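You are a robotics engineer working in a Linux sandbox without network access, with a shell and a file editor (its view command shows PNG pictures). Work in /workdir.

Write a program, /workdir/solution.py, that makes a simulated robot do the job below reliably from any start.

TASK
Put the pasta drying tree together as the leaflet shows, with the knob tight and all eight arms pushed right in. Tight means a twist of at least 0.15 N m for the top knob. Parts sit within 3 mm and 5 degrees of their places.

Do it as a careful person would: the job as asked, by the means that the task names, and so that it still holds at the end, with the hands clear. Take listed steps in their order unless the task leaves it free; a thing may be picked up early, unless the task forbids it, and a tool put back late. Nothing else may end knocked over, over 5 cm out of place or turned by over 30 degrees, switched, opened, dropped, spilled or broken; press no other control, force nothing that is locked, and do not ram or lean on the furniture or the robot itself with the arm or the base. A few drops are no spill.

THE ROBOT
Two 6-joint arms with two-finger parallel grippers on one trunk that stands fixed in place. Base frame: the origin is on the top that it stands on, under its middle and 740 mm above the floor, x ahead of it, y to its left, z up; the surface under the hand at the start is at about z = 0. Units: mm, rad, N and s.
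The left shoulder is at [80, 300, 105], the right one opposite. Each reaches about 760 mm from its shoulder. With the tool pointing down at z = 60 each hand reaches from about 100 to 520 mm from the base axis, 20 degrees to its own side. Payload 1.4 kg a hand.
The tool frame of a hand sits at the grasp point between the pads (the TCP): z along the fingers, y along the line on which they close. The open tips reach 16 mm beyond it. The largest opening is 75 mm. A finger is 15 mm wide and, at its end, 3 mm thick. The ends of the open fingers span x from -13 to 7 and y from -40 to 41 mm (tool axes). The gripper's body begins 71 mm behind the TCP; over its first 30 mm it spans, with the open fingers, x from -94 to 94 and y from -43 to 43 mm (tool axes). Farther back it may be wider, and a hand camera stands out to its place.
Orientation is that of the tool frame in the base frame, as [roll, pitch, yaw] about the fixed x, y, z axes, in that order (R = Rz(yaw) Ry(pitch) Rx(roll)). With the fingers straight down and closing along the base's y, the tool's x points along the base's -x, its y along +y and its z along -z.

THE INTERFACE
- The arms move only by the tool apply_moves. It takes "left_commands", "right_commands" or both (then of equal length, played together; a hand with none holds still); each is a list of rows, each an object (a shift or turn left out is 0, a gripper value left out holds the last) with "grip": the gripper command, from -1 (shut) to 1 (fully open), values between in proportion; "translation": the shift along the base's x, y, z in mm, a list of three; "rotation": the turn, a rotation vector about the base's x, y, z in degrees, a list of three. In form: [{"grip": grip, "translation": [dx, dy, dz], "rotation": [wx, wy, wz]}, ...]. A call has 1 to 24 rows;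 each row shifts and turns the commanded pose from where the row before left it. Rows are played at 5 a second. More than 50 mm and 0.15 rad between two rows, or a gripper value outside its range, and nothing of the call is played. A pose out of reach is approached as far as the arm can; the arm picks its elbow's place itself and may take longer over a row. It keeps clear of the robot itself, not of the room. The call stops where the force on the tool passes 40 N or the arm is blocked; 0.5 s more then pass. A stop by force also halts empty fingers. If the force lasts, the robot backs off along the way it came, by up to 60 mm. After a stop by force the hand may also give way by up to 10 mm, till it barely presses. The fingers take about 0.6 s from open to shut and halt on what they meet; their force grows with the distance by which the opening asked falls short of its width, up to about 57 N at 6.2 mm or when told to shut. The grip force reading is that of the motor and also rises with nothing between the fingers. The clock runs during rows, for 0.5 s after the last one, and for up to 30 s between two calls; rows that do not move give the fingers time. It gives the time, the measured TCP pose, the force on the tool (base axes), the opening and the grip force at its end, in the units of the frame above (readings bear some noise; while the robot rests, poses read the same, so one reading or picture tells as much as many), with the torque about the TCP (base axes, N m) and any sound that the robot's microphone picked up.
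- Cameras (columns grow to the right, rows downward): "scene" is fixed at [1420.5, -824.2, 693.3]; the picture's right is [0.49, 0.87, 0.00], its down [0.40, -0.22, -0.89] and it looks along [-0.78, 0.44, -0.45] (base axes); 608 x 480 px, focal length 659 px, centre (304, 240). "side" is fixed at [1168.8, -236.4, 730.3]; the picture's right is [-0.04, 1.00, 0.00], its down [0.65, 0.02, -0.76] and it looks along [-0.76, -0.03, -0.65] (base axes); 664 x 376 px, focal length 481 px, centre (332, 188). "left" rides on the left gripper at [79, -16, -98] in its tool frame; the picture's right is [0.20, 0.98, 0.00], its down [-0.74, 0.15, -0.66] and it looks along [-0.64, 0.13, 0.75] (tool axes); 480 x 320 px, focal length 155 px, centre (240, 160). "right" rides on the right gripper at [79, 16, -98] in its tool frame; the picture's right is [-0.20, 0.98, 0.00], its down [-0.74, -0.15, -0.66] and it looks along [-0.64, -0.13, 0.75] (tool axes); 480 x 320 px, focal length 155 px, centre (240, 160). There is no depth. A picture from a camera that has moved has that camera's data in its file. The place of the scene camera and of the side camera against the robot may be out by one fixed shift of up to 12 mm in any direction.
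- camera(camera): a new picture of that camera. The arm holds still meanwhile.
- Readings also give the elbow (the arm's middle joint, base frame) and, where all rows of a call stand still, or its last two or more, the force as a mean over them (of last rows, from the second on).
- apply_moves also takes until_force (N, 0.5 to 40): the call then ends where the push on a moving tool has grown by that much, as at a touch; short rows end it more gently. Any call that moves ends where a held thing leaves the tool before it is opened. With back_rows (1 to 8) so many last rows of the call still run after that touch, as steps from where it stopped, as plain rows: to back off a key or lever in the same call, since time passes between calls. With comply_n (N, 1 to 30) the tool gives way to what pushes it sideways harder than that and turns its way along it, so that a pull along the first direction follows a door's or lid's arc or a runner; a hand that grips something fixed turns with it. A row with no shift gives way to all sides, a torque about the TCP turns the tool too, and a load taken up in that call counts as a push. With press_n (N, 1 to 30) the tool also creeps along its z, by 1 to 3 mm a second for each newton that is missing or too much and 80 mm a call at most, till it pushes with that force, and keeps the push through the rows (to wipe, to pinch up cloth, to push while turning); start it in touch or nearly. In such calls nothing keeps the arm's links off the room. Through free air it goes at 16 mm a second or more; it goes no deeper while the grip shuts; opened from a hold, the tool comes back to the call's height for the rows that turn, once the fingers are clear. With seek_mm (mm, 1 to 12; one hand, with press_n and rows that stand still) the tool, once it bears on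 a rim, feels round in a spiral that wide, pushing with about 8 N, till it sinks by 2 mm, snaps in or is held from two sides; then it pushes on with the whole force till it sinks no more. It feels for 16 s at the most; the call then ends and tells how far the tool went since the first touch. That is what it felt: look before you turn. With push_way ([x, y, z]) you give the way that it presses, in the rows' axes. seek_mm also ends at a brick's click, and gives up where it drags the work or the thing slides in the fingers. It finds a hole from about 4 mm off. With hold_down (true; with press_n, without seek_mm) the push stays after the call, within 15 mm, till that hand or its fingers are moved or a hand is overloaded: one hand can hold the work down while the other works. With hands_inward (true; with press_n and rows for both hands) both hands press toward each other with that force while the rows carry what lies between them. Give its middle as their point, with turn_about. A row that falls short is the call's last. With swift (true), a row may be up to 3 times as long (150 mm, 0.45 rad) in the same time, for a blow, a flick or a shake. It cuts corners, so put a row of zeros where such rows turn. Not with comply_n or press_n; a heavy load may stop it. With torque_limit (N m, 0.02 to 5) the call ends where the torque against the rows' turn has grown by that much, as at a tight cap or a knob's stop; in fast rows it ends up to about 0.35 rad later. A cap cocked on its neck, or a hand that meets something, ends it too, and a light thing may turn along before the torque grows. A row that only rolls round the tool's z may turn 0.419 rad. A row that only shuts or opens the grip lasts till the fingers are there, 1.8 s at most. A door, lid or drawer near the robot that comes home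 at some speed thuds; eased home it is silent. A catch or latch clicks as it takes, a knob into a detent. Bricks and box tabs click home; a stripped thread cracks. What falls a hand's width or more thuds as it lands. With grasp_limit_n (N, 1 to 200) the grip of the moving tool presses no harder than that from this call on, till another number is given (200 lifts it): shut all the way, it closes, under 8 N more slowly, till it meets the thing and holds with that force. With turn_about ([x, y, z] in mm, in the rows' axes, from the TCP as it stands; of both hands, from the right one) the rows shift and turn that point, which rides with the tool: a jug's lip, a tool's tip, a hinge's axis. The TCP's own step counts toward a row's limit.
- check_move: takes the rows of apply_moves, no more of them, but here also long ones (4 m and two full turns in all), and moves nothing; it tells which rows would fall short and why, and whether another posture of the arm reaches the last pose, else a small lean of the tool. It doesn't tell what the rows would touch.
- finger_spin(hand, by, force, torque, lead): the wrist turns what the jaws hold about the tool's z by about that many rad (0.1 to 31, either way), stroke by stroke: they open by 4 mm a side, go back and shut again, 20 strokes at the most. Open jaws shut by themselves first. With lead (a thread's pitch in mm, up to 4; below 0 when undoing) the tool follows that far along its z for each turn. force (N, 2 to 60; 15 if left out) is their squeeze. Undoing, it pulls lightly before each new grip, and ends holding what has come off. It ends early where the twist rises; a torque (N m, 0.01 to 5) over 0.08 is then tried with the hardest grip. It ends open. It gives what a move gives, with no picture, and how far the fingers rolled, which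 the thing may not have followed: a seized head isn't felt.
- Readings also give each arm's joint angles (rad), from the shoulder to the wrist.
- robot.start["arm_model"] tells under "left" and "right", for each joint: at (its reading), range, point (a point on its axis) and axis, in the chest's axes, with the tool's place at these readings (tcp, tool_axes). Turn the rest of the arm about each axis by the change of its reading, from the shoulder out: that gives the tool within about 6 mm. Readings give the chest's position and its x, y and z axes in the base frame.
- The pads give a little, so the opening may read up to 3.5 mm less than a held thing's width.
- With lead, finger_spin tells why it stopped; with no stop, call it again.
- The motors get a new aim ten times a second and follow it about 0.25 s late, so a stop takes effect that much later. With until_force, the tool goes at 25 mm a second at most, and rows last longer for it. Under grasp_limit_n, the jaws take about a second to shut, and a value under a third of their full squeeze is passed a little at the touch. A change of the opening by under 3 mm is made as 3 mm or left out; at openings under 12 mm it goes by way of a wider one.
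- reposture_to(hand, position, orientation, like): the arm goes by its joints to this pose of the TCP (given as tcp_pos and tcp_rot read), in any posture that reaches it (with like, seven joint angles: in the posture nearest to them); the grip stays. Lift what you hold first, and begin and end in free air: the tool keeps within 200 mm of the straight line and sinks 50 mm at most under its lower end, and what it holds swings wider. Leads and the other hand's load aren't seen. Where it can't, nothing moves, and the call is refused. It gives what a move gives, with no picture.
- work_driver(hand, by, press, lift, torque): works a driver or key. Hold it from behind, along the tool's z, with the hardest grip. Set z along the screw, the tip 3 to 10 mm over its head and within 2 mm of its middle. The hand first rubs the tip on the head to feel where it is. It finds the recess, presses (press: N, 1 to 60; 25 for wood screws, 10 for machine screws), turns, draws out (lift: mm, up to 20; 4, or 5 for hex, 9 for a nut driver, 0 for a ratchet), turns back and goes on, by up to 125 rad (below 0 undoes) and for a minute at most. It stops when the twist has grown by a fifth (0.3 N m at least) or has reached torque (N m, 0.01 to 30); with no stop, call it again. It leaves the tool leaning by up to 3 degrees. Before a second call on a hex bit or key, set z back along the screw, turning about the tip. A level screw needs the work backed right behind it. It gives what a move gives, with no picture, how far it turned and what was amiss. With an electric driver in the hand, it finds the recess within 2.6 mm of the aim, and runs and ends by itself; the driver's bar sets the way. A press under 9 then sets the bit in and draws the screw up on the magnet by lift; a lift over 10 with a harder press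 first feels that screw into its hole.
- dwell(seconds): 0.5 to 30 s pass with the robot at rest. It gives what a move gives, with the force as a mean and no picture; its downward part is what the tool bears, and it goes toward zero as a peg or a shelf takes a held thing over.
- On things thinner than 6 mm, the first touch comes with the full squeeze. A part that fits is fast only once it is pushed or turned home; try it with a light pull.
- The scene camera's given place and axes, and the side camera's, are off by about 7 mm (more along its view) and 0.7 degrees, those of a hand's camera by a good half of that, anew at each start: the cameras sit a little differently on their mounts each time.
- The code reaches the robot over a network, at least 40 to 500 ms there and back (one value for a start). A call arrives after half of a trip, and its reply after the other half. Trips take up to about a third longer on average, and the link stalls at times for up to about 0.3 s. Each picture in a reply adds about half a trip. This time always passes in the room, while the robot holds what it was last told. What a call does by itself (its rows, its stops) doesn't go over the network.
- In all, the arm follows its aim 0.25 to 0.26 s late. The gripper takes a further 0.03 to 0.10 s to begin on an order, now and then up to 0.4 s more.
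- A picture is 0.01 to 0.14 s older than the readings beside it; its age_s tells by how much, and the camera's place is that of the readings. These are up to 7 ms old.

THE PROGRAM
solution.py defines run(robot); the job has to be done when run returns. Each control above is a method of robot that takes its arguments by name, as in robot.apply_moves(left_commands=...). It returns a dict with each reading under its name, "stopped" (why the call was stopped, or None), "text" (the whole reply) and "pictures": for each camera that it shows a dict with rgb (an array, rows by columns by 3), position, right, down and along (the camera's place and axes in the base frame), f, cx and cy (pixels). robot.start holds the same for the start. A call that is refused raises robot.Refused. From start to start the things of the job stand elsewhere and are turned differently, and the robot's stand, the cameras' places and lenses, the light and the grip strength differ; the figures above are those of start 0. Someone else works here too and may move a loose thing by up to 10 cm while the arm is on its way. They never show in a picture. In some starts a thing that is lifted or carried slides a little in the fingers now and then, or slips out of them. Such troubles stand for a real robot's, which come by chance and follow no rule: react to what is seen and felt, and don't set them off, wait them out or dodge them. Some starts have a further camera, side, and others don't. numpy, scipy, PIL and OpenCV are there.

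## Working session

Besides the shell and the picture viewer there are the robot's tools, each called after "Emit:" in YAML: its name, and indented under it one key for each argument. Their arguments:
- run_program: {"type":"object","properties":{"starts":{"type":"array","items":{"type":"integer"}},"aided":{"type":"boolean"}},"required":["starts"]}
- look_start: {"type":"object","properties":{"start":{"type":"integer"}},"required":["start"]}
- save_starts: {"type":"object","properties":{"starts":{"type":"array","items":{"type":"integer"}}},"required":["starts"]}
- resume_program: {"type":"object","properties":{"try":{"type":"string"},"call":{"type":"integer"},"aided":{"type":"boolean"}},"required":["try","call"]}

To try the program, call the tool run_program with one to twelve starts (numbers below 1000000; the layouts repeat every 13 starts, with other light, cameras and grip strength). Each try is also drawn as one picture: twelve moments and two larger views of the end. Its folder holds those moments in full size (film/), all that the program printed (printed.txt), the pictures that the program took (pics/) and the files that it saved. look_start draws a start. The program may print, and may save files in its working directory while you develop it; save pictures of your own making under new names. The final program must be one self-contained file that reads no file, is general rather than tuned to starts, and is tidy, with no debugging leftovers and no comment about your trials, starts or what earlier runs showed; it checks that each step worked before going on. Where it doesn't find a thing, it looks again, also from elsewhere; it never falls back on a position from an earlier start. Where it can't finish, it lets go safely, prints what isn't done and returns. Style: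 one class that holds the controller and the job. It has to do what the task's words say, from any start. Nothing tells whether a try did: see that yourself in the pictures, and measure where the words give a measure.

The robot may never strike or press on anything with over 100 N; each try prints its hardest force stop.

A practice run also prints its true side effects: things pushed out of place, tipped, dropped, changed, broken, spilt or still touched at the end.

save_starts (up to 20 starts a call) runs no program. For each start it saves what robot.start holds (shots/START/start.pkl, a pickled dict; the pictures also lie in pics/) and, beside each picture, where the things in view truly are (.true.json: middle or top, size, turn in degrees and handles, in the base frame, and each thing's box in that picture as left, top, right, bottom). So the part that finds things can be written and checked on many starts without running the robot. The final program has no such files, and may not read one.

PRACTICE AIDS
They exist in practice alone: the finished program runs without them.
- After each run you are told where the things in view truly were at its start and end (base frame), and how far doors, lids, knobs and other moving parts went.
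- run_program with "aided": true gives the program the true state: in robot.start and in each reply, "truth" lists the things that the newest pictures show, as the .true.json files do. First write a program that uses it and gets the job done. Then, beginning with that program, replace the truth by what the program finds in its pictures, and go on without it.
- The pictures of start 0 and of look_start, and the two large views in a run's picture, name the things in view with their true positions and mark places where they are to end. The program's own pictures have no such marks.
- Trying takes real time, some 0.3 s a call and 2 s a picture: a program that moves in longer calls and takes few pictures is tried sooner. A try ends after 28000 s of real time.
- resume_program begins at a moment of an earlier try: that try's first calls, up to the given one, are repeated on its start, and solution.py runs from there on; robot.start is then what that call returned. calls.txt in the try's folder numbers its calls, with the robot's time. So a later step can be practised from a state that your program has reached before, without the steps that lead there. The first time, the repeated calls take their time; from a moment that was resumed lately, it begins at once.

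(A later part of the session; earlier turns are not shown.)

```bash
cd /workdir && cat src/room.py src/control.py
```

```text
# ---------------------------------------------------------------- where the arms can go

JOINT_REACH = np.array([450, 420, 330, 240, 180, 110.0])


class Room:
    """The table, what stands on it besides the parts, and the free ways between these."""

    CELL, CORNER, CELLS, TALLEST = 10.0, np.array([-400.0, -1100.0, 0.0]), (140, 160), 290
    FOOTPRINTS = (((0, 0), 75), (BASE['left'][:2], 125), (BASE['right'][:2], 125))
    LEEWAY = 5 * DEG

    def __init__(self, world, rng):
        self.world, self.rng = world, rng
        self.views, self.refused = [], {hand: [] for hand in HANDS}
        self.cells = self.CORNER[:2] + self.CELL * np.indices(self.CELLS).transpose(1, 2, 0)
        self.table, self.wall = np.zeros(self.CELLS), (EX, -200.0)
        self.set_heights(np.full(self.CELLS, self.TALLEST))

    def set_heights(self, heights):
        self.heights = heights
        filled = (np.arange(40) * self.CELL <= heights[..., None]) & (heights[..., None] > 0)
        self.space = (ndimage.distance_transform_edt(~filled, self.CELL) - self.CELL).astype(np.float32)

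    def lookup(self, field, points):
        cells = (points - self.CORNER[:field.ndim]) / self.CELL
        return ndimage.map_coordinates(field, np.moveaxis(cells, -1, 0), order=1, mode='nearest')

    def note(self, name, picture):
        """Keeps what a picture tells of free space: wherever table or wood shows, nothing else stands."""
        table = picture.colours['table'] > 0.5
        other = (~table & (picture.colours['wood'] < 0.5)).astype(np.uint8)
        broad = cv2.morphologyEx(other, cv2.MORPH_OPEN, np.ones((5, 5)))
        drawn = cv2.morphologyEx(broad & (picture.colours['robot'] < 0.5), cv2.MORPH_CLOSE, np.ones((21, 21)))
        free = table | ((broad | drawn) == 0)
        coarse = np.stack(np.meshgrid(*[np.arange(0, n, 4) for n in picture.size]), -1)
        rays = unit(np.concatenate([coarse - picture.centre, np.full(coarse.shape[:2] + (1,), picture.f)], -1))
        covered = self.world.screen(name, self.world.parts)(3000 * rays.reshape(-1, 3)).reshape(coarse.shape[:2])
        covered = cv2.resize(covered.astype(np.uint8), None, fx=4, fy=4)[:picture.size[1], :picture.size[0]] > 0
        kinds = np.where(covered, 0, 1 + free + table).astype(np.uint8)
        self.views.append((name, self.world.joints.get(name), picture.f, picture.centre, kinds))

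    def remap(self):
        """Carves the fixed obstacles and the table's outline out of all noted pictures."""
        levels = np.arange(0, self.TALLEST, 20)
        voxels = np.concatenate([np.repeat(self.cells[:, :, None], len(levels), 2),
                                 np.broadcast_to(levels[:, None], self.CELLS + (len(levels), 1))], -1)
        votes = np.zeros((4,) + voxels.shape[:3], np.int16)
        for name, q, f, centre, kinds in self.views:
            camera = self.world.cameras[name].pose
            seen = apply(inv(camera if q is None else self.world.arm(name, q)[0] @ camera), voxels)
            pixels = np.rint(centre + f * seen[..., :2] / np.maximum(seen[..., 2:], 1e-3))
            shown = (seen[..., 2] > 30) & np.all((pixels >= 0) & (pixels < kinds.shape[::-1]), -1)
            shown &= (norm(seen) < 750) | (q is None)
            kind = np.zeros(shown.shape, np.uint8)
            kind[shown] = kinds[tuple(pixels[shown].astype(int).T[::-1])]
            votes += kind == np.arange(4)[:, None, None, None]
        blocked, wood, table = votes[1:]
        green = ndimage.binary_opening(table[..., 0] > 0.5 * (wood + blocked)[..., 0], np.ones((3, 3)))
        labels, _ = ndimage.label(ndimage.binary_closing(green, np.ones((5, 5))))
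        near = labels[(norm(self.cells - [150, -150]) < 250) & (labels > 0)]
        top = np.zeros(self.CELLS, np.uint8)
        if len(near):
            top = cv2.fillConvexPoly(top, cv2.convexHull(np.argwhere(labels == np.bincount(near).argmax())[:, ::-1]
                                                         .astype(np.int32)), 1)
        standing = wood + table <= 0.2 * blocked
        spots = self.cells[top > 0]
        front = unit(np.linalg.eigh(np.cov(spots.T))[1][:, 0])
        front = min((rz(a)[:2, :2] @ front * np.sign(front[0]) for a in np.arange(-12, 13) * DEG),
                    key=lambda way: np.ptp(spots @ way))
        depth = self.cells @ front - min(spots @ front)
        own = np.any([norm(self.cells - centre) < radius for centre, radius in self.FOOTPRINTS], 0)
        solid = ndimage.binary_opening(standing[..., 0] & ~own & ((top > 0) | (depth < 400)), np.ones((5, 5)))
        overhang = ndimage.binary_dilation(solid, np.ones((11, 11))) & ~own
        standing &= solid[..., None] | (overhang[..., None] & (blocked > 1))
        standing = ndimage.binary_opening(standing, np.ones((3, 3, 1)))
        heights = np.minimum((standing * (levels + 20)).max(2), self.TALLEST)
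        self.wall = np.r_[front, 0], min(spots @ front)
        self.set_heights(heights)
        self.table = ndimage.distance_transform_edt((top > 0) & ~own & (heights == 0), self.CELL) - self.CELL

    def scene(self, skip=()):
        return [(part.shape, self.world.place(part)) for part in self.world.parts if part not in skip]

    @staticmethod
    def own_room(hand, frames, centres, radii, carried):
        """Distance to the robot's trunk and pole, and of the hand to its own arm."""
        base, front = BASE[hand], centres[:, :carried]
        room = [to_segment(centres, 0 * EZ, 68 * EZ) - 43 - radii,
                to_segment(centres, 25 * EX, np.array([-213.0, 0, 700])) - 28 - radii,
                to_segment(front, base, base + 87 * EZ) - 69 - radii[:carried],
                to_segment(front, frames[1][:, :3, 3], frames[2][:, :3, 3]) - 35 - radii[:carried],
                to_boxes(front - base, np.array([[(0, 0, 0), (35, 100, 20)]])) - 10 - radii[:carried]]
        return np.hstack(room).min(1)

    def clearance(self, hand, q, opening, scene, held=None, others=()):
        """The room round an arm at these joint angles. held is (shape, pose in the tool), and others are more
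        balls to keep from. With no scene, only the robot counts."""
        if len(q) > 400:
            return np.concatenate([self.clearance(hand, part, opening, scene, held, others)
                                   for part in np.array_split(q, len(q) // 400 + 1)])
        frames = chain(hand, q)
        groups = [(frames[6], hand_balls(hand, opening))] + ([(frames[6] @ held[1], held[0].balls)] if held else [])
        carried = sum(len(balls) for _, balls in groups)
        groups += [(frames[i], balls) for i, balls in LINK_BALLS.items()]
        centres = np.concatenate([carry(T, balls) for T, balls in groups], 1)
        radii = np.concatenate([balls[:, 3] for _, balls in groups])
        room = np.full(centres.shape[:2], 999.0)
        if scene is not None:
            room = np.min([centres[..., 2], self.lookup(self.space, centres) - 3,
                           centres @ self.wall[0] - self.wall[1] - 10], 0)
        for shape, T in scene or ():
            near = norm(centres - apply(T, shape.middle)) < shape.radius + radii + 45
            room[near] = np.minimum(room[near], to_boxes(apply(inv(T), centres[near]), shape.boxes))
        for at, sizes in others:
            room = np.minimum(room, (distances(centres.astype(np.float32), at.astype(np.float32)) - sizes).min(-1) - 4)
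        room = np.minimum((room - radii).min(1), 3 * self.own_room(hand, frames, centres, radii, carried) - 3)
        for refused in self.refused[hand]:
            room = np.minimum(room, norm((q - refused) * JOINT_REACH) - 25)
        return np.minimum(room, 45)

    def route(self, hand, start, goal, free, margin=22.0):
        """Joint angles to go by, in straight stretches that keep clear; None if there is no way."""
        ends = np.array([start, goal])
        at_ends = free(ends)

        def passable(a, b):
            q = np.linspace(a, b, int(norm((b - a) * JOINT_REACH) / 14) + 2)
            away = distances(q * JOINT_REACH, ends * JOINT_REACH)
            wanted = np.minimum(margin, (np.minimum(at_ends, 0.6 * at_ends) - 1.5 + 0.08 * away).min(1))
            return np.all(free(q[::5]) > wanted[::5]) and np.all(free(q) > wanted)
        if passable(start, goal):
            return ends
        for count, spread in ((150, 0.25), (400, 0.45), (900, 0.7)):
            share = np.clip(self.rng.uniform(-0.4, 1.4, (count, 1)), 0, 1)
            nodes = start + share * (goal - start) + spread * self.rng.uniform(0.3, 1.2, (count, 1)) * (
                self.rng.standard_normal((count, 6)) * [0.7, 0.7, 0.9, 1, 1, 1] - [0, 0.6, 0.4, 0, 0, 0])
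            nodes = nodes[leeway(nodes) > 1.5 * self.LEEWAY]
            nodes = np.vstack([ends, nodes[free(nodes) > margin][:160]])
            lengths = distances(nodes * JOINT_REACH, nodes * JOINT_REACH) + 30
            proven = set()
            for _ in range(count):
                costs, before = dijkstra(lengths, indices=0, return_predecessors=True)
                if np.isinf(costs[1]):
                    break
                path = [1]
                while path[-1]:
                    path.append(before[path[-1]])
                for step in zip(path, path[1:]):
                    if step not in proven and not passable(*nodes[list(step)]):
                        lengths[step] = lengths[step[::-1]] = 0
                        break
                    proven.add(step)
                else:
                    return nodes[path[::-1]]
        return None

    def viewpoints(self, hand, target, near, far, liking, count=9000):
        """Joint angles from which the hand's camera shows a point, best first. liking rates the camera's place."""
        rng, mount = self.rng, self.world.cameras[hand].pose
        away = unit(rng.standard_normal((count, 3)))
        away[:, 2] = np.abs(away[:, 2]) * 1.15 - 0.15
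        away, distance = unit(away), rng.uniform(near, far, count)
        ray = unit(np.stack([rng.uniform(-0.8, 0.8, count), rng.uniform(-0.7, -0.3, count), np.ones(count)], 1))

        def frame(z, hint):
            x = unit(np.cross(hint, z))
            return pose(np.stack([x, np.cross(z, x), z], -1))
        camera = moved(frame(-away, rng.standard_normal((count, 3))) @ inv(frame(ray, EY)),
                       target + away * distance[:, None])
        q = ik(hand, camera @ inv(mount))
        keep = leeway(q) > 1.6 * self.LEEWAY
        cost = (2 * (distance - near) / (far - near) + ray[:, 0] ** 2 - liking(away)
                + norm((q - self.world.joints[hand]) * JOINT_REACH) / 900)[keep]
        return q[keep][np.argsort(cost)]


# ---------------------------------------------------------------- the controller and the job

class Failure(Exception):
    """A step didn't work."""


class Assembler:
    """Drives the two arms and builds the tree."""

    DITHER = np.repeat([1.55, -1.42, 1.29, -1.17, 1.05, -0.94, 0.83, -0.72, 0.6, -0.45, 0, 0], 2)[:-1]
    PARKED = {hand: np.array([azimuth, -12, 65, 72, 0, 0]) * DEG for hand, azimuth in zip(HANDS, (10, -25))}
    STATIONS = {'right': ((-30, -1), (0, -1), (30, -1), (25, 1), (-10, 1), (-45, 1)),
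                'left': ((-70, -1), (-40, -1), (-10, -1), (20, -1))}
    DITHER_WAYS = np.array([1, 1, -1, 1, -1, 1])

    def __init__(self, robot):
        self.robot, self.reply = robot, robot.start
        self.rng = np.random.default_rng(0)
        self.world = World(robot.start, self.rng)
        self.room = Room(self.world, self.rng)
        self.aim = {hand: read_pose(robot.start, hand) for hand in HANDS}
        self.sag = {hand: np.zeros(6) for hand in HANDS}
        self.held, self.width = dict.fromkeys(HANDS), {}
        self.part, self.dowels = {}, []

    # ------------------------------------------------------------ moving

    def call(self, name, **arguments):
        self.reply = getattr(self.robot, name)(**arguments)
        for hand in HANDS:
            self.world.read(hand, ik(hand, read_pose(self.reply, hand)))
            self.world.opening[hand] = self.reply[hand + '_gripper_width']
        return self.reply

    def rows(self, hand, commands):
        poses = np.concatenate([self.aim[hand][None], fk(hand, commands)])
        turns = rotvec(poses[1:] @ inv(poses[:-1])) / DEG
        return [{'translation': step.tolist(), 'rotation': turn.tolist()}
                for step, turn in zip(np.diff(poses[:, :3, 3], axis=0), turns)]

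    def play(self, commands, **options):
        """Plays joint commands, one for each row, for one hand or both; long steps are split."""
        commands = {hand: np.vstack([ik(hand, self.aim[hand]), np.clip(q, Q_LOW + 0.02, Q_HIGH - 0.02)])
                    for hand, q in commands.items()}
        splits = 1
        for hand, q in commands.items():
            far, turn = gap(fk(hand, q[:-1]), fk(hand, q[1:]))
            splits = np.maximum(splits, np.ceil(np.maximum(far / 46, turn / 0.138)).astype(int))
        times = np.concatenate([i + np.arange(1, n + 1) / n for i, n in enumerate(splits)])
        commands = {hand: np.array([np.interp(times, np.arange(len(q)), joint) for joint in q.T]).T
                    for hand, q in commands.items()}
        for first in range(0, len(times), 24):
            batch = {hand: q[first:first + 24] for hand, q in commands.items()}
            for hand, q in batch.items():
                self.vet(hand, q)
            reply = self.call('apply_moves', **{hand + '_commands': self.rows(hand, q) for hand, q in batch.items()},
                              **options)
            halted = reply['stopped'] or 'out of reach' in reply['text']
            for hand, q in batch.items():
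                self.aim[hand] = read_pose(reply, hand) if halted else fk(hand, q[-1])
            if halted:
                raise Failure(f"a move was cut short ({reply['stopped']})")

    def vet(self, hand, commands):
        """Asks the robot about moves that pass close to itself, and remembers what it refuses."""
        if self.room.clearance(hand, commands, self.world.opening[hand], None,
                               others=[self.world.arm_balls(OTHER[hand])]).min() < 25:
            text = self.robot.check_move(**{hand + '_commands': self.rows(hand, commands)})['text']
            short = re.search(r'fall short: row (\d+)', text)
            if short:
                q = commands[int(short.group(1)) - 1]
                self.room.refused[hand].append(ik(hand, self.world.arm(hand, q)[0]))
                raise Failure(f'the {hand} arm would come too near the robot')

    def effort(self, hand, q, push=None):
        """How far the command has to lie beyond the readings to carry the load and to push (point, force)."""
        frames, part = chain(hand, q), self.held[hand]
        torque = np.zeros(6) if push is None else torques(frames, *push)
        if part:
            torque = torque + torques(frames, apply(frames[-1] @ part.pose, part.shape.middle), part.shape.weight * EZ)
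        return SAG + self.sag[hand] + torque / STIFFNESS

    def track(self, hand, readings, push=None):
        """Commands that lead the readings by the joints' friction."""
        q = self.world.joints[hand]
        lead = np.clip((ik(hand, self.aim[hand]) - self.effort(hand, q, push) - q) / friction(hand, q), -1, 1)
        commands = []
        for wanted in readings:
            lead, q = np.clip(lead + (wanted - q) / (0.12 * DEG), -1, 1), wanted
            commands.append(q + self.effort(hand, q, push) + friction(hand, q) * lead)
        return np.array(commands)

    def follow(self, hand, path, pace=42.0, push=None):
        """Goes through true joint angles, slowly at both ends."""
        if norm((path[-1] - path[0]) * JOINT_REACH) < 0.5 and len(path) == 2:
            return
        readings = np.array([self.world.joints[hand]] + [self.world.readings_for(hand, T) for T in fk(hand, path[1:])])
        marks = np.r_[0, np.cumsum(norm(np.diff(readings, axis=0) * JOINT_REACH) + 1e-6)]
        stops = [0.0]
        while stops[-1] < marks[-1]:
            stops.append(stops[-1] + min(pace, 8 + stops[-1], 5 + 0.45 * (marks[-1] - stops[-1])))
        stops += [marks[-1]] * 2
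        self.play({hand: self.track(hand, np.array([np.interp(stops[1:], marks, joint) for joint in readings.T]).T, push)})

    def slide(self, hand, *poses, pace=18.0, push=None):
        """Goes in straight lines through true tool poses."""
        stops = [self.world.place(hand)]
        for T in poses:
            stops += list(blend(stops[-1], T, np.linspace(0, 1, int(gap(stops[-1], T)[0] / 15) + 2)[1:]))
        self.follow(hand, ik(hand, np.array(stops)), pace, push)

    def settle(self, hand, T, tolerance=0.8, rounds=3, point=(0, 0, 0), learn=True):
        """Brings a point on the tool to its place in a true pose, shaking the joints free of their friction."""
        for _ in range(rounds):
            wanted = self.world.readings_for(hand, T)
            shake = np.outer(self.DITHER, friction(hand, wanted) * self.DITHER_WAYS)
            self.play({hand: wanted + self.effort(hand, wanted) + shake})
            self.sag[hand] += 0.8 * learn * np.clip(wanted - self.world.joints[hand], -DEG, DEG)
            miss, turn = gap(self.world.place(hand) @ pose(p=point), T @ pose(p=point))
            if miss < tolerance and turn < tolerance * DEG / 2:
                break

    def approach(self, hand, T, way):
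        """Comes to a true pose along a way, and on the last stretch makes up for what the arm lags."""
        self.slide(hand, moved(T, -1.5 * way), moved(T, -way))
        self.sag[hand] += np.clip(self.world.readings_for(hand, moved(T, -way)) - self.world.joints[hand], -DEG, DEG)
        self.slide(hand, T)

    def grip(self, hand, opening, force=200):
        self.call('apply_moves', **{hand + '_commands': [{'grip': float(np.clip(opening / 37.5 - 1, -1, 1))}] * 2},
                  grasp_limit_n=force)
        return self.world.opening[hand]

    def carried(self, hand):
        return self.held[hand] and (self.held[hand].shape, self.held[hand].pose)

    def freedom(self, hand, skip=(), others=None, opening=None):
        """The room that an arm has at any joint angles, as things stand."""
        scene = self.room.scene([self.held[hand], *skip])
        others = [self.world.arm_balls(OTHER[hand])] if others is None else others
        return lambda q: self.room.clearance(hand, q, opening or self.world.opening[hand], scene,
                                             self.carried(hand), others)

    def posture(self, hand):
        return ik(hand, self.world.place(hand))

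    def travel(self, hand, goal):
        """Goes to true joint angles by a free way; the other arm makes room if it has to."""
        free = self.freedom(hand)
        alone = self.freedom(hand, others=[])
        path = None
        if free(goal[None])[0] > min(15, alone(goal[None])[0] - 0.1):
            path = self.room.route(hand, self.posture(hand), goal, free)
        if path is None:
            self.park(OTHER[hand])
            path = self.room.route(hand, self.posture(hand), goal, self.freedom(hand))
        if path is None:
            raise Failure(f'no free way for the {hand} arm')
        self.sag[hand] *= np.exp(-norm(path[-1] - path[0]))
        self.follow(hand, path)

    def park(self, hand):
        """Draws an arm up and out of the other one's way."""
        path = self.room.route(hand, self.posture(hand), self.PARKED[hand], self.freedom(hand))
        if path is None:
            raise Failure(f'the {hand} arm is hemmed in')
        self.follow(hand, path)

    # ------------------------------------------------------------ looking

    def snap(self, camera):
        return self.world.develop(camera, self.robot.camera(camera=camera)['pictures'][camera])

    def look(self, camera):
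        picture = self.snap(camera)
        self.world.see(camera, picture)
        return picture

    def view(self, hand, targets, near, far, liking=lambda away: 0.0, reserved=()):
        """Takes a hand's camera to where it shows these points, keeping clear of reserved balls."""
        world, targets = self.world, np.atleast_2d(targets)
        candidates = self.room.viewpoints(hand, targets.mean(0), near, far, liking)[:350]
        free = self.freedom(hand, others=[world.arm_balls(OTHER[hand]), *reserved])
        candidates = candidates[free(candidates) > 18][:40] if len(candidates) else candidates
        shown = [world.shows(hand, T, targets) for T in fk(hand, candidates)]
        for i in np.argsort(np.arange(len(shown)) / 120 - np.array(shown))[:3]:
            if shown[i] >= 0.5:
                path = self.room.route(hand, self.posture(hand), candidates[i], self.freedom(hand))
                if path is not None:
                    self.follow(hand, path)
                    return True
        return False

    def rise(self, hand):
        """Goes up from the start, leaning the tool as the wrist needs it; an arm that is swung aside goes on a bit."""
        start, azimuth = read_pose(self.reply, hand), self.world.joints[hand][0]
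        facing = rz(azimuth)
        heights = np.linspace(start[2, 3], 345, 12)
        lean = facing @ ry(-np.interp(heights, (start[2, 3], 250, 345), (0, 34, 55)) * DEG) @ inv(facing)
        commands = ik(hand, moved(lean @ pose(start[:3, :3]), start[:3, 3] + np.outer(heights - start[2, 3], EZ)))
        commands[:, 0] += 0.06 * azimuth
        self.play({hand: np.vstack([commands[:1], commands, commands[-1:], commands[-1:]])})

    def survey(self):
        """Sweeps each hand's camera over the table from above everything that may stand on it."""
        for hand, stations in self.STATIONS.items():
            postures = [np.array([azimuth, 1, 72, 75, -29 * side, 108 * side]) * DEG for azimuth, side in stations]
            for goal in postures:
                self.follow(hand, np.array([self.posture(hand), goal]), 60)
                self.room.note(hand, self.scan(hand))
        self.room.remap()

    def scan(self, camera):
        return self.look(camera)
```

```bash
cd /workdir && cat src/job.py src/knob.py src/dev.py src/x1.py src/x2.py src/x3.py; cat mk.sh lg py tools_dev.py tmp/hdr.py
```

```text
    # ------------------------------------------------------------ grasping and placing

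    BACK = 58

    @staticmethod
    def gape(width):
        """The opening with which the fingers come to a thing of this width, and leave it."""
        return min(75.0, width + (22 if width > 20 else 12))

    def strain(self, hand, stages, opening, scene):
        """What it costs to pass through tool poses (stage, choice); infinite where it can't be done."""
        q = ik(hand, stages)
        spare = leeway(q).min(0)
        cost = np.where(spare > self.room.LEEWAY, 12 * ramp(spare, 25 * DEG, 0) ** 3, np.inf)
        wrist = norm((stages @ pose(p=-TOOL))[..., :2, 3] - BASE[hand][:2]).min(0)
        cost += 4 * ramp(wrist, 150, 50) ** 2 + 2 * ramp(q[..., 2].min(0), 55 * DEG, 20 * DEG) ** 2
        room = np.full(len(cost), np.inf)
        for stage in q:
            fit = np.isfinite(cost)
            if fit.any():
                room[fit] = np.minimum(room[fit], self.room.clearance(hand, stage[fit], opening, scene))
                cost[room < 1.5] = np.inf
        return cost + 5 * ramp(room, 12, 0) ** 2

    def rate(self, hand, part, places, way):
        """For each grasp of a part: the least cost of having it at one of these places, from where it moves by
        way, and the grasp's symmetric twin that has this cost."""
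        poses, widths, _ = part.shape.grasps
        frames = np.reshape(places, (-1, 1, 1, 4, 4))
        twins = np.broadcast_to(part.shape.symmetries[:, None] @ poses, (len(frames), len(part.shape.symmetries)) + poses.shape)
        tools, twins = (a.reshape(-1, len(poses), 4, 4) for a in (frames @ twins, twins))
        cost, scene = np.full(tools.shape[:2], np.inf), self.room.scene([part])
        for width in np.unique(widths):
            chosen = (widths == width) & (tools[..., 2, 2] < 0.6)
            T = tools[chosen]
            cost[chosen] = self.strain(hand, np.array([T, T @ shift(z=-self.BACK), moved(T, way)]), self.gape(width), scene)
        return cost.min(0), twins[cost.argmin(0), np.arange(len(poses))]

    def rates(self, part, places, way=40 * EZ):
        return {hand: self.rate(hand, part, places, way) for hand in HANDS}

    @staticmethod
    def choose(part, start, goal):
        """The best grasp to take a part from one rated place to another: its cost, hand, pose and width."""
        _, widths, costs = part.shape.grasps
        totals = np.array([costs + start[hand][0] + goal[hand][0] for hand in HANDS])
        hand, best = np.unravel_index(totals.argmin(), totals.shape)
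        return totals.min(), HANDS[hand], start[HANDS[hand]][1][best], widths[best]

    def spots(self, part, count):
        """Some poses in which a part could lie on the table, clear of everything and of the tree's site."""
        rng, room, shape, n = self.rng, self.room, part.shape, 4000
        spots = shift(rng.uniform(80, 620, n), rng.uniform(-700, 220, n)) @ rz(rng.uniform(0, 2 * np.pi, n))
        spots = spots @ np.array(shape.rests)[rng.integers(len(shape.rests), size=n)]
        centres, radii = carry(spots, shape.balls), shape.balls[:, 3]
        apart = room.lookup(room.table, centres[..., :2])
        for other, T in room.scene([part]) + [(self.part['lower foot'].shape, self.site @ R) for R in rz(circle(4)[:2])]:
            apart = np.minimum(apart, to_boxes(apply(inv(T), centres), other.boxes))
        return spots[np.argsort(-np.minimum((apart - radii).min(1), 30), kind='stable')[:count]]

    def fetch(self, part, goals, way=40 * EZ):
        """Gets a part into a hand that can take it to one of the goals, by way of the table if need be."""
        for fair in (12, 20, 30):
            start, goal = self.rates(part, self.world.place(part)), self.rates(part, goals, way)
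            direct, detours = self.choose(part, start, goal), []
            for spot in self.spots(part, 70) if direct[0] > fair else ():
                between = self.rates(part, spot)
                first = self.choose(part, start, between)
                detours.append((first[0] + min(self.choose(part, between, goal)[0], 1000), first, spot))
            cost, first, spot = min(detours, key=lambda detour: detour[0], default=(np.inf, None, None))
            self.say('FETCH', part.name, 'direct %.1f' % direct[0], direct[1], 'detour %.1f' % cost, first and (first[:2], spot[:3, 3])) #D
            if direct[0] < cost:
                self.pick(direct[1], part, *direct[2:])
                return direct[1]
            if np.isinf(cost):
                break
            self.pick(first[1], part, *first[2:])
            self.put(first[1], spot)
        raise Failure(f'there is no way to grasp the {part.name}')

    def pick(self, hand, part, grasp, width):
        """Takes a part with the tool at a pose in the part's frame, and lifts it."""
        world = self.world
        self.say('PICK', hand, untwist(grasp) * U, ik(hand, world.place(part) @ grasp) / DEG) #D
        self.travel(hand, ik(hand, world.place(part) @ grasp @ shift(z=-self.BACK)))
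        self.grip(hand, self.gape(width))
        self.look(hand)
        self.say('hover', part.name, part.seen == world.looks, untwist(inv(world.place(hand)) @ world.place(part) @ grasp) * U, np.sqrt(np.diag(world.doubt(part, hand))) * U) #D
        if part.seen != world.looks:
            raise Failure(f"the {part.name} isn't where it was")
        tool = world.place(part) @ grasp
        self.approach(hand, tool, 24 * tool[:3, 2])
        self.say('at grasp', untwist(inv(world.place(hand)) @ world.place(part) @ grasp) * U) #D
        opening = self.grip(hand, 0, 40)
        if not width - 5 < opening < width + 3:
            self.release(hand, width)
            raise Failure(f'the fingers missed the {part.name}')
        world.attach(part, hand)
        world.loosen(part, sigmas((0.7, 4, 0.7), (4, 1.5, 4)), world.place(hand))
        world.constrain(part, hand, grasp, world.place(hand), sigmas((np.inf, 0.4, np.inf), (0.5, np.inf, 0.5)))
        self.held[hand], self.width[hand] = part, width
        self.slide(hand, moved(world.place(hand), 40 * EZ))
        self.look(hand)
        self.say('lifted', opening, part.seen == world.looks, untwist(part.pose @ grasp) * U, np.sqrt(np.diag(world.doubt(part, hand))) * U) #D

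    def release(self, hand, width):
        self.grip(hand, self.gape(width))
        self.held[hand] = None
        self.slide(hand, self.world.place(hand) @ shift(z=-self.BACK))

    def twin(self, hand, goals, way):
        """That one of the goals and their symmetric twins which suits the part as it is held."""
        part = self.held[hand]
        goals = (np.reshape(goals, (-1, 1, 4, 4)) @ part.shape.symmetries).reshape(-1, 4, 4)
        T = goals @ inv(part.pose)
        cost = self.strain(hand, np.array([T, T @ shift(z=-self.BACK), moved(T, way)]), self.gape(self.width[hand]),
                           self.room.scene([part]))
        if np.isinf(cost.min()):
            raise Failure(f"the {part.name} can't be put in its place as it is held")
        return goals[cost.argmin()]

    def put(self, hand, goals):
        """Sets the held part down on the table."""
        world, part = self.world, self.held[hand]
        goal = self.twin(hand, goals, 40 * EZ)
        self.travel(hand, ik(hand, moved(goal, 40 * EZ) @ inv(part.pose)))
        self.look(hand)
        self.slide(hand, moved(goal, -1.5 * EZ) @ inv(part.pose))
        self.say('put', untwist(inv(goal) @ world.place(part)) * U) #D
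        world.reset(part, None, goal, sigmas(0.2, 0.1))
        world.loosen(part, sigmas((4, 4, 0), (0, 0, 2.5)), pose(p=apply(goal, part.shape.middle)))
        self.release(hand, self.width[hand])
        self.look(hand)
        self.say('after put', part.seen == world.looks, untwist(inv(goal) @ world.place(part)) * U) #D

    def arm_at(self, hand, tools):
        """The balls of an arm and of what it holds, at these tool poses."""
        frames, part = chain(hand, ik(hand, tools)), self.held[hand]
        groups = [(tools, hand_balls(hand, 75))] + [(frames[i], balls) for i, balls in LINK_BALLS.items()]
        groups += [(tools @ part.pose, part.shape.balls)] if part else []
        return (np.vstack([carry(T, balls).reshape(-1, 3) for T, balls in groups]),
                np.concatenate([np.tile(balls[:, 3], len(tools)) for _, balls in groups]))

    def watch(self, hand, points, tools):
        """Brings the other hand's camera to where it shows these points from the side. True if there is such a place."""
        own = unit(apply(tools[0] @ self.world.cameras[hand].pose, (0, 0, 0)) - points.mean(0))
        return self.view(OTHER[hand], points, 130, 260, lambda away: -3 * (away @ own) ** 2 - 2 * away[:, 2] ** 2,
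                         [self.arm_at(hand, tools)])

    def mate(self, hand, base, seat, mouth, depth, clear):
        """Lowers the held part into its seat, a pose in the base's frame. It enters at the point mouth, when it is
        still depth above the seat, and is free of the base from clear on."""
        world, part = self.world, self.held[hand]
        seat = inv(world.place(base)) @ self.twin(hand, world.place(base) @ seat, (clear + 12) * EZ)

        def tool(height, aside=(0, 0)):
            return world.place(base) @ moved(seat, (*aside, height)) @ inv(part.pose)

        def state():
            return untwist(inv(world.place(base)) @ world.place(part) @ inv(seat) @ pose(p=apply(np.eye(4), mouth) - depth * EZ)) - np.r_[np.array(mouth) - depth * EZ, 0, 0, 0]

        def look():
            for camera in cameras:
                self.look(camera)
                self.say('   look', camera, [p.seen == world.looks for p in (part, base)], state() * U, np.sqrt(np.diag(world.doubt(part, base))) * U) #D

        self.travel(hand, ik(hand, tool(clear + 12)))
        points = apply(world.place(base), np.array(mouth) + [(0, 0, -12), (0, 0, 0), (0, 0, 12)])
        cameras = [hand] + [OTHER[hand]] * self.watch(hand, points, np.array([tool(depth), tool(0), tool(clear + 12)]))
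        look()
        tip = apply(part.pose @ inv(seat), np.array(mouth) - depth * EZ)
        self.slide(hand, tool(depth + 5))
        self.settle(hand, tool(depth + 5), point=tip)
        look()
        self.checkpoint(part.name.replace(' ', '_')) #D
        for aside in ((0, 0), (0.8, 0), (-0.8, 0), (0, 0.8), (0, -0.8)):
            self.slide(hand, tool(depth + 1.5, aside))
            self.say('  near', state() * U) #D
            self.settle(hand, tool(depth - 5, aside), rounds=1, learn=False)
            self.say('  tried', aside, state() * U, self.reply[hand + '_ft_force']) #D
            if state()[2] < depth - 2.5:
                break
            self.slide(hand, tool(depth + 5))
            look()
        else:
            raise Failure(f"the {part.name} doesn't go in")
        self.slide(hand, tool(-2), pace=6)
        self.say('  down', state() * U, self.reply[hand + '_ft_force']) #D
        self.settle(hand, tool(-3), rounds=1, learn=False)
        self.say('  home', state() * U, self.reply[hand + '_ft_force']) #D
        world.reset(part, base, seat, sigmas(0.5, 0.7))
        self.release(hand, self.width[hand])
        look()

    def fit(self, name, base, seat, mouth, depth, clear):
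        part, base = self.part[name], self.part[base]
        hand = self.fetch(part, self.world.place(base) @ seat, (clear + 12) * EZ)
        self.mate(hand, base, seat, mouth, depth, clear)

    def choose_site(self):
        """Where the lower foot is to lie."""
        world, room = self.world, self.room
        x, y, yaw = grid(np.arange(200, 440, 10), np.arange(-240, 40, 10), circle(24)[:12])
        sites = shift(x, y) @ rz(yaw)
        cross = np.vstack([self.part['lower foot'].shape.balls[:, :3] @ R[:3, :3] for R in rz(circle(4)[:2])])
        cost = np.hypot(x - 300, y + 100) / 25 + np.where(room.lookup(room.table, sites[:, :2, 3]) > 100, 0, np.inf)
        for part in world.parts:
            if part.name not in ('lower foot', 'dowel'):
                back = inv(world.place(part))
                balls = cross[:len(cross) // (2 if part.name == 'upper foot' else 1)]
                apart = to_boxes(apply(back, carry(sites, balls)), part.shape.boxes).min(1) - 15
                cost += 20 * ramp(apart, 25, 5)
        self.say('site', cost.min(), x[cost.argmin()], y[cost.argmin()], yaw[cost.argmin()] / DEG) #D
        return sites[cost.argmin()]

    def lay_foot(self):
        self.site = self.choose_site()
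        self.put(self.fetch(self.part['lower foot'], self.site), self.site)

    STEPS = (('upper foot', 'lower foot', rz(np.pi / 2), (0, 0, 30), 30, 30),
             ('post', 'upper foot', shift(z=2), (0, 0, 30), 28, 28),
             ('pale hub', 'post', shift(z=208), (0, 0, 290), 82, 92),
             ('collar', 'post', shift(z=234), (0, 0, 290), 56, 66),
             ('dark hub', 'post', shift(z=264) @ rz(np.pi / 4), (0, 0, 290), 26, 36))

    # ------------------------------------------------------------ the knob

    def arc(self, hand, axis, grasps, skip, opening):
        """The grasp that can go farthest round an upright axis, and its tool poses in clockwise order."""
        tools = axis @ rz(-circle(72))[:, None] @ grasps
        flat = tools.reshape(-1, 4, 4)
        good = self.strain(hand, np.array([flat, moved(flat, 16 * EZ)]), opening, self.room.scene(skip)) < 4
        runs = np.zeros((144, len(grasps)), int)
        for i, row in enumerate(np.tile(good.reshape(72, -1), (2, 1))):
            runs[i] = (runs[i - 1] + 1) * row
        end, best = np.unravel_index(runs.argmax(), runs.shape)
        return tools[np.arange(end - min(runs.max(), 30) + 1, end + 1) % 72, best]


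import builtins, pickle, time, os, sys, traceback, copy
_f = open('log.txt', 'w')
np.set_printoptions(precision=2, suppress=True, linewidth=200)
def print(*a, **k): builtins.print(*a, file=_f, flush=True)
U = np.array([1, 1, 1, 57.3, 57.3, 57.3])
NAMES={'lower cross foot':'lower foot','upper cross foot':'upper foot','pasta tree post':'post','pale hub':'pale hub','dark hub':'dark hub','spacer collar':'collar','top knob':'knob','drying arm':'dowel'}

class Spy:
    """logs all calls"""
    def __init__(self, robot):
        self.robot = robot; self.start = robot.start; self.log = []; self.shots = []; self.plays = []; self.n = 0; self.truth = robot.start.get('truth'); self.owner = None; self.Refused = robot.Refused; self.t = 0; self.wall = 0
    def __getattr__(self, name):
        if name.startswith('__'): raise AttributeError(name)
        def f(**kw):
            t0 = time.time(); r = getattr(self.robot, name)(**kw); self.n += 1; self.wall += time.time() - t0
            if r.get('truth'): self.truth = r['truth']
            self.t = r.get('time', self.t)
            self.log.append((name, {k: v for k, v in r.items() if k != 'pictures'}))
            extra = [l for l in r['text'].split('\n') if l and not l.startswith(('left_', 'right_', 'time', 'chest', 'taken', 'every row')) and 'joints allow' not in l]
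            if r.get('stopped') or (extra and name != 'camera'): print('  |', self.n, name, r.get('stopped'), extra)
            if name == 'camera':
                w = self.owner.world; p = r['pictures'][kw['camera']]
                self.shots.append(dict(p, rgb=cv2.imencode('.png', np.asarray(p['rgb']))[1], cam=kw['camera'], n=self.n, joints=dict(w.joints), opening=dict(w.opening), truth=r.get('truth')))
            return r
        return f

class DevPickler(pickle.Pickler):
    def persistent_id(self, o):
        if isinstance(o, type) and globals().get(o.__name__) is o and o.__name__ in ('Shape', 'Body', 'World', 'Room', 'Picture', 'Spy', 'Dev'): return o.__name__
    def reducer_override(self, o):
        if type(o).__name__ in ('Shape', 'Body', 'World', 'Room', 'Picture'): return object.__new__, (type(o),), o.__dict__
        return NotImplemented
class DevUnpickler(pickle.Unpickler):
    def persistent_load(self, n): return globals()[n]

class Dev(Assembler):
    def __init__(self, robot):
        spy = Spy(robot); super().__init__(spy); spy.owner = self; self.t0 = time.time(); self.c0 = time.process_time()
    def say(self, *a): print('[%d #%d t=%.0f]' % (self.robot.n, len(self.robot.shots), self.robot.t), *a)
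    def snap(self, camera):
        self.flush(); p = super().snap(camera); self.pending = (camera, p, self.robot.shots[-1]); return p
    def call(self, name, **kw):
        self.flush(); return super().call(name, **kw)
    def play(self, commands, **kw):
        q0 = dict(self.world.joints); super().play(commands, **kw)
        for h, c in commands.items(): self.robot.plays.append((h, q0[h], c, self.world.joints[h], self.held[h] and self.held[h].name, self.robot.n))
    def flush(self):
        if getattr(self, 'pending', None):
            c, pic, shot = self.pending; self.pending = None; W = self.world; back = inv(W.place(W.cameras[c]))
            shot['camera'] = inv(back); shot['parts'] = [(p.name, W.place(p), p.seen == W.looks, p.missed == W.looks) for p in W.parts]
    def checkpoint(self, tag):
        self.flush()
        with open(f'ck_{tag}.pkl', 'wb') as f: DevPickler(f).dump(({k: v for k, v in self.__dict__.items() if k not in ('robot', 'reply', 't0', 'c0')}, self.robot.n))
        self.say('CHECKPOINT', tag, 'wall %.0f robot %.0f cpu %.0f' % (time.time() - self.t0, self.robot.wall, time.process_time() - self.c0))
    def restore(self, path):
        state, n = DevUnpickler(open(path, 'rb')).load(); self.__dict__.update(state); self.robot.n = n
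    def save(self):
        self.flush(); self.say('END wall %.0f robot %.0f cpu %.0f' % (time.time() - self.t0, self.robot.wall, time.process_time() - self.c0))
        pickle.dump({'log': self.robot.log, 'shots': self.robot.shots, 'plays': self.robot.plays, 'start': self.robot.start}, open('log.pkl', 'wb'))
    def true(self, name):
        return [(t['centre'], t['yaw'], t.get('tilt')) for t in self.robot.truth or () if NAMES.get(t['name']) == name]
    def cheat(self):
        SH={'lower foot':foot_shape(False),'upper foot':foot_shape(True),'post':post_shape(),'pale hub':hub_shape('pale',0),'dark hub':hub_shape('dark',np.pi/4),'collar':collar_shape(),'knob':knob_shape(),'dowel':dowel_shape()}
        for t in self.robot.truth:
            n=NAMES.get(t['name'])
            if not n: continue
            c=np.array(t['centre']);R=rz(t['yaw']*DEG)
            T=moved(R@rx(-np.pi/2),c-150*(R@rx(-np.pi/2))[:3,2]) if n=='post' else moved(R@rx(np.pi/2),c) if n=='dowel' else moved(R,[c[0],c[1],0])
            b=self.world.add(n,SH[n],T,sigmas(0.2,0.1)); self.world.loosen(b,sigmas((2,2,0),(0,0,1.5)),pose(p=c))
            if n=='dowel': self.dowels.append(b)
            else: self.part[n]=b
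        self.racks=[]
        for g in (self.dowels[:4],self.dowels[4:]):
            T=moved(g[0].pose@rx(-np.pi/2),0); T[:3,3]=np.mean([b.pose[:3,3] for b in g],0)*[1,1,0]
            self.racks.append(self.world.add('rack',rack_shape(),T,sigmas(0.2,0.1)))

def run(robot):
    d = Dev(robot)
    try:
        d.cheat()
        for c, shot in robot.start['pictures'].items():
            p = d.world.develop(c, shot); d.world.see(c, p)
            if c not in HANDS: d.room.note(c, p)
        for h in HANDS: d.rise(h)
        d.survey()
        d.say([(p.name, p.seen, p.missed) for p in d.world.parts])
        d.checkpoint('survey')
        d.lay_foot()
        for step in d.STEPS: d.fit(*step); d.checkpoint('done_' + step[0].replace(' ', '_'))
    except Exception:
        print(traceback.format_exc())
    finally:
        d.save()

def run(robot):
    d = Dev(robot)
    try:
        d.restore('/workdir/runs/019_start4/ck_dowel_in.pkl'); W = d.world
        knob, post, hub = d.part['knob'], d.part['post'], d.part['pale hub']
        socket, seat, hand = d.ex['socket'], d.ex['seat'], d.ex['hand']; out = (W.place(hub) @ socket)[:3, 2]; H = 'left'
        dowel = d.dowels[3]; tip = apply(dowel.pose @ inv(seat) @ socket, (0, 0, -20))
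        def true():
            d.snap('left'); t = [t for t in d.true('dowel') if t[0][2] > 100][0]; h = d.true('pale hub')[0]
            return 'true depth %.1f' % (114 - norm(np.array(t[0]) - h[0])), t, h
        d.release(H, 34)
        G = W.place(hub) @ socket @ shift(z=-29) @ rz(circle(2)) @ shift(z=-4); G = G[np.argmin(G[:, 2, 0])]
        d.say(ik(H, G) / DEG, ik(H, G @ shift(z=-58)) / DEG)
        d.travel(H, ik(H, G @ shift(z=-58))); d.grip(H, 75); d.look(H); d.approach(H, G, 24 * G[:3, 2]); d.settle(H, G, rounds=2); d.grip(H, 0, 200)
        d.say('holder', untwist(inv(G) @ W.place(H)) * U, *true())
        qh = W.joints[H]; ph = apply(W.place(hub), (0, 0, 13)); hub0 = W.place(hub)
        for depth, F in ((5, 0), (10, 0), (15, 0), (17, 2), (17, -2), (17, -4), (17, 4), (17, 10), (17, 16), (17, 22), (17, 28), (17, 34), (17, 15), (17, 0), (17, -2), (17, -4), (17, -8), (17, -12)):
            T = hub0 @ moved(seat, (20 - depth) * socket[:3, 2]) @ inv(dowel.pose); q = W.readings_for(hand, T)
            c = {hand: q + d.effort(hand, q, (apply(T, tip), -F * out)), H: qh + d.effort(H, qh, (ph, F * out))}
            d.play({h: np.vstack([np.linspace(ik(h, d.aim[h]), c[h], 6)[1:], c[h] + np.outer(d.DITHER[10:], friction(h, c[h]))]) for h in HANDS})
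            d.say(depth, F, d.reply[hand + '_ft_force'], d.reply[H + '_ft_force'], (W.place(H) - G)[:3, 3], (W.place(hand) - T)[:3, 3], *true())
    except Exception:
        print(traceback.format_exc())
    finally:
        d.save()

def run(robot):
    d = Dev(robot)
    try:
        d.cheat()
        for c, shot in robot.start['pictures'].items():
            p = d.world.develop(c, shot); d.world.see(c, p)
            if c not in HANDS: d.room.note(c, p)
        for h in HANDS: d.rise(h)
        d.survey(); W = d.world; rng = np.random.default_rng(1); data = []
        for hand, n in (('right', 16), ('left', 8)):
            d.park(OTHER[hand])
            while n:
                q = rng.uniform([-50 if hand == 'right' else -80, -35, 30, -60, -70, -100], [70 if hand == 'right' else 0, 65, 150, 78, 70, 100]) * DEG
                T = fk(hand, q)
                if T[2, 3] > 340 or T[2, 2] > 0.2 or d.freedom(hand)(q[None])[0] < 40: continue
                n -= 1
                try: d.travel(hand, q)
                except Failure: continue
                s = rng.choice([-1, 1], 6)
                for k in (1, -1):
                    d.play({hand: q - k * s * DEG * np.array([3, 3, 3, 2, 1, .5, 0, 0, 0])[:, None]}); data.append((hand, q, k * s, W.joints[hand]))
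                    if n % 4 == 0: d.call('dwell', seconds=2); d.say('creep', (W.joints[hand] - data[-1][-1]) / DEG * k * s)
                d.play({hand: q + np.outer(d.DITHER, d.friction[hand] * d.DITHER_WAYS)}); data.append((hand, q, 0 * s, W.joints[hand]))
        pickle.dump(data, open('data.pkl', 'wb'))
    except Exception:
        print(traceback.format_exc())
    finally:
        d.save()
#!/bin/bash
cd /workdir/src; cat $(for f in "$@"; do echo $f.py; done) > ../solution.py; python3 -m py_compile ../solution.py
#!/bin/bash
# lg run [from] : compact log
cut -c1-${W:-200} /workdir/runs/$1/log.txt | sed 's/  */ /g; s/np.float64//g' | grep -v '^ *\(File\|~\|self\|\^\|Traceback\)' | tail -n +${2:-1}
#!/bin/bash
PYTHONPATH=$PYTHONPATH:/workdir OMP_NUM_THREADS=1 OPENBLAS_NUM_THREADS=1 exec python3 "$@"
import pickle,time,sys
for _f in ('kin','shapes','picture','world','room','control'): exec(compile(open(f'/workdir/src/{_f}.py').read(),f'/workdir/src/{_f}.py','exec'))
from tools_mont import mont
from tools_truth import truth
np.set_printoptions(precision=2,suppress=True,linewidth=200)
NAMES={'lower cross foot':'lower foot','upper cross foot':'upper foot','pasta tree post':'post','pale hub':'pale hub','dark hub':'dark hub','spacer collar':'collar','top knob':'knob','drying arm':'dowel'}
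SH={'lower foot':foot_shape(False),'upper foot':foot_shape(True),'post':post_shape(),'pale hub':hub_shape('pale',0),'dark hub':hub_shape('dark',np.pi/4),'collar':collar_shape(),'knob':knob_shape(),'dowel':dowel_shape()}
def true_pose(t):
    c=np.array(t['centre']);R=rz(t['yaw']*DEG)
    if t['name']=='pasta tree post': R=R@rx(-np.pi/2); return moved(R,c-150*R[:3,2])
    if t['name']=='drying arm': return moved(R@rx(np.pi/2),c)
    return moved(R,[c[0],c[1],0])
def overlay(W,name,pic,rgb,k=2):
    im=cv2.resize(np.asarray(rgb),None,fx=k,fy=k,interpolation=cv2.INTER_CUBIC); back=inv(W.place(W.cameras[name]))
    for p in W.parts:
        X=back@W.place(p); o=Outline(pic,p.shape,X,W.screen(name,[p]))
        if len(o.points):
            for u in o.at(X)[0]: cv2.circle(im,tuple(np.round((u+.5)*k-.5).astype(int)),1,(0,0,255) if p.seen==W.looks else (255,0,0),-1)
    return im
def load(run):
    d=pickle.load(open(f'/workdir/runs/{run}/log.pkl','rb'))
    for s in d['shots']: s['rgb']=cv2.imdecode(s['rgb'],1)
    return d
def replay(W,s):
    for h in HANDS: W.read(h,s['joints'][h]); W.opening[h]=s['opening'][h]
    return W.develop(s['cam'],s)
def showmap(R,T=()):
    im=np.zeros(R.CELLS+(3,),np.uint8); im[R.table>-5]=(60,140,60); h=R.heights; im[h>0]=np.clip(np.stack([80+h*.6,h*.3,h*.3],-1),0,255)[h>0]
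    im=cv2.resize(im,None,fx=2,fy=2,interpolation=cv2.INTER_NEAREST)
    for t in T:
        c=(np.array(t['centre'][:2])-R.CORNER[:2])/5
        if t['name']=='leaflet': cv2.polylines(im,[np.int32((apply(rz(t['yaw']*DEG),[(210,96,0),(-210,96,0),(-210,-96,0),(210,-96,0)])[:,:2]/5+c)[:,::-1])],True,(255,255,255))
        else: cv2.circle(im,(int(c[1]),int(c[0])),3,(255,255,0),-1)
    return im[::-1,::-1]
exec(open('/workdir/tools_dev.py').read())
src=open('/workdir/solution.py').read().replace("open('log.txt', 'w')","sys.stdout"); exec(compile(src,'/workdir/solution.py','exec'))
class Fake: Refused=Exception
def offline(run):
    L=load(run); rb=Fake(); rb.start=L['start']; d=Dev(rb); d.cheat(); W=d.world
    for c in ('scene','side'): p=W.develop(c,rb.start['pictures'][c]); W.see(c,p); d.room.note(c,p)
    for sh in L['shots'][:12]: p=replay(W,sh); W.see(sh['cam'],p); d.room.note(sh['cam'],p)
    d.room.remap(); return d
def restored(run,tag):
    rb=Fake(); rb.start=pickle.load(open(f'/workdir/runs/{run}/log.pkl','rb'))['start']; d=Dev(rb); d.restore(f'/workdir/runs/{run}/ck_{tag}.pkl'); return d
```

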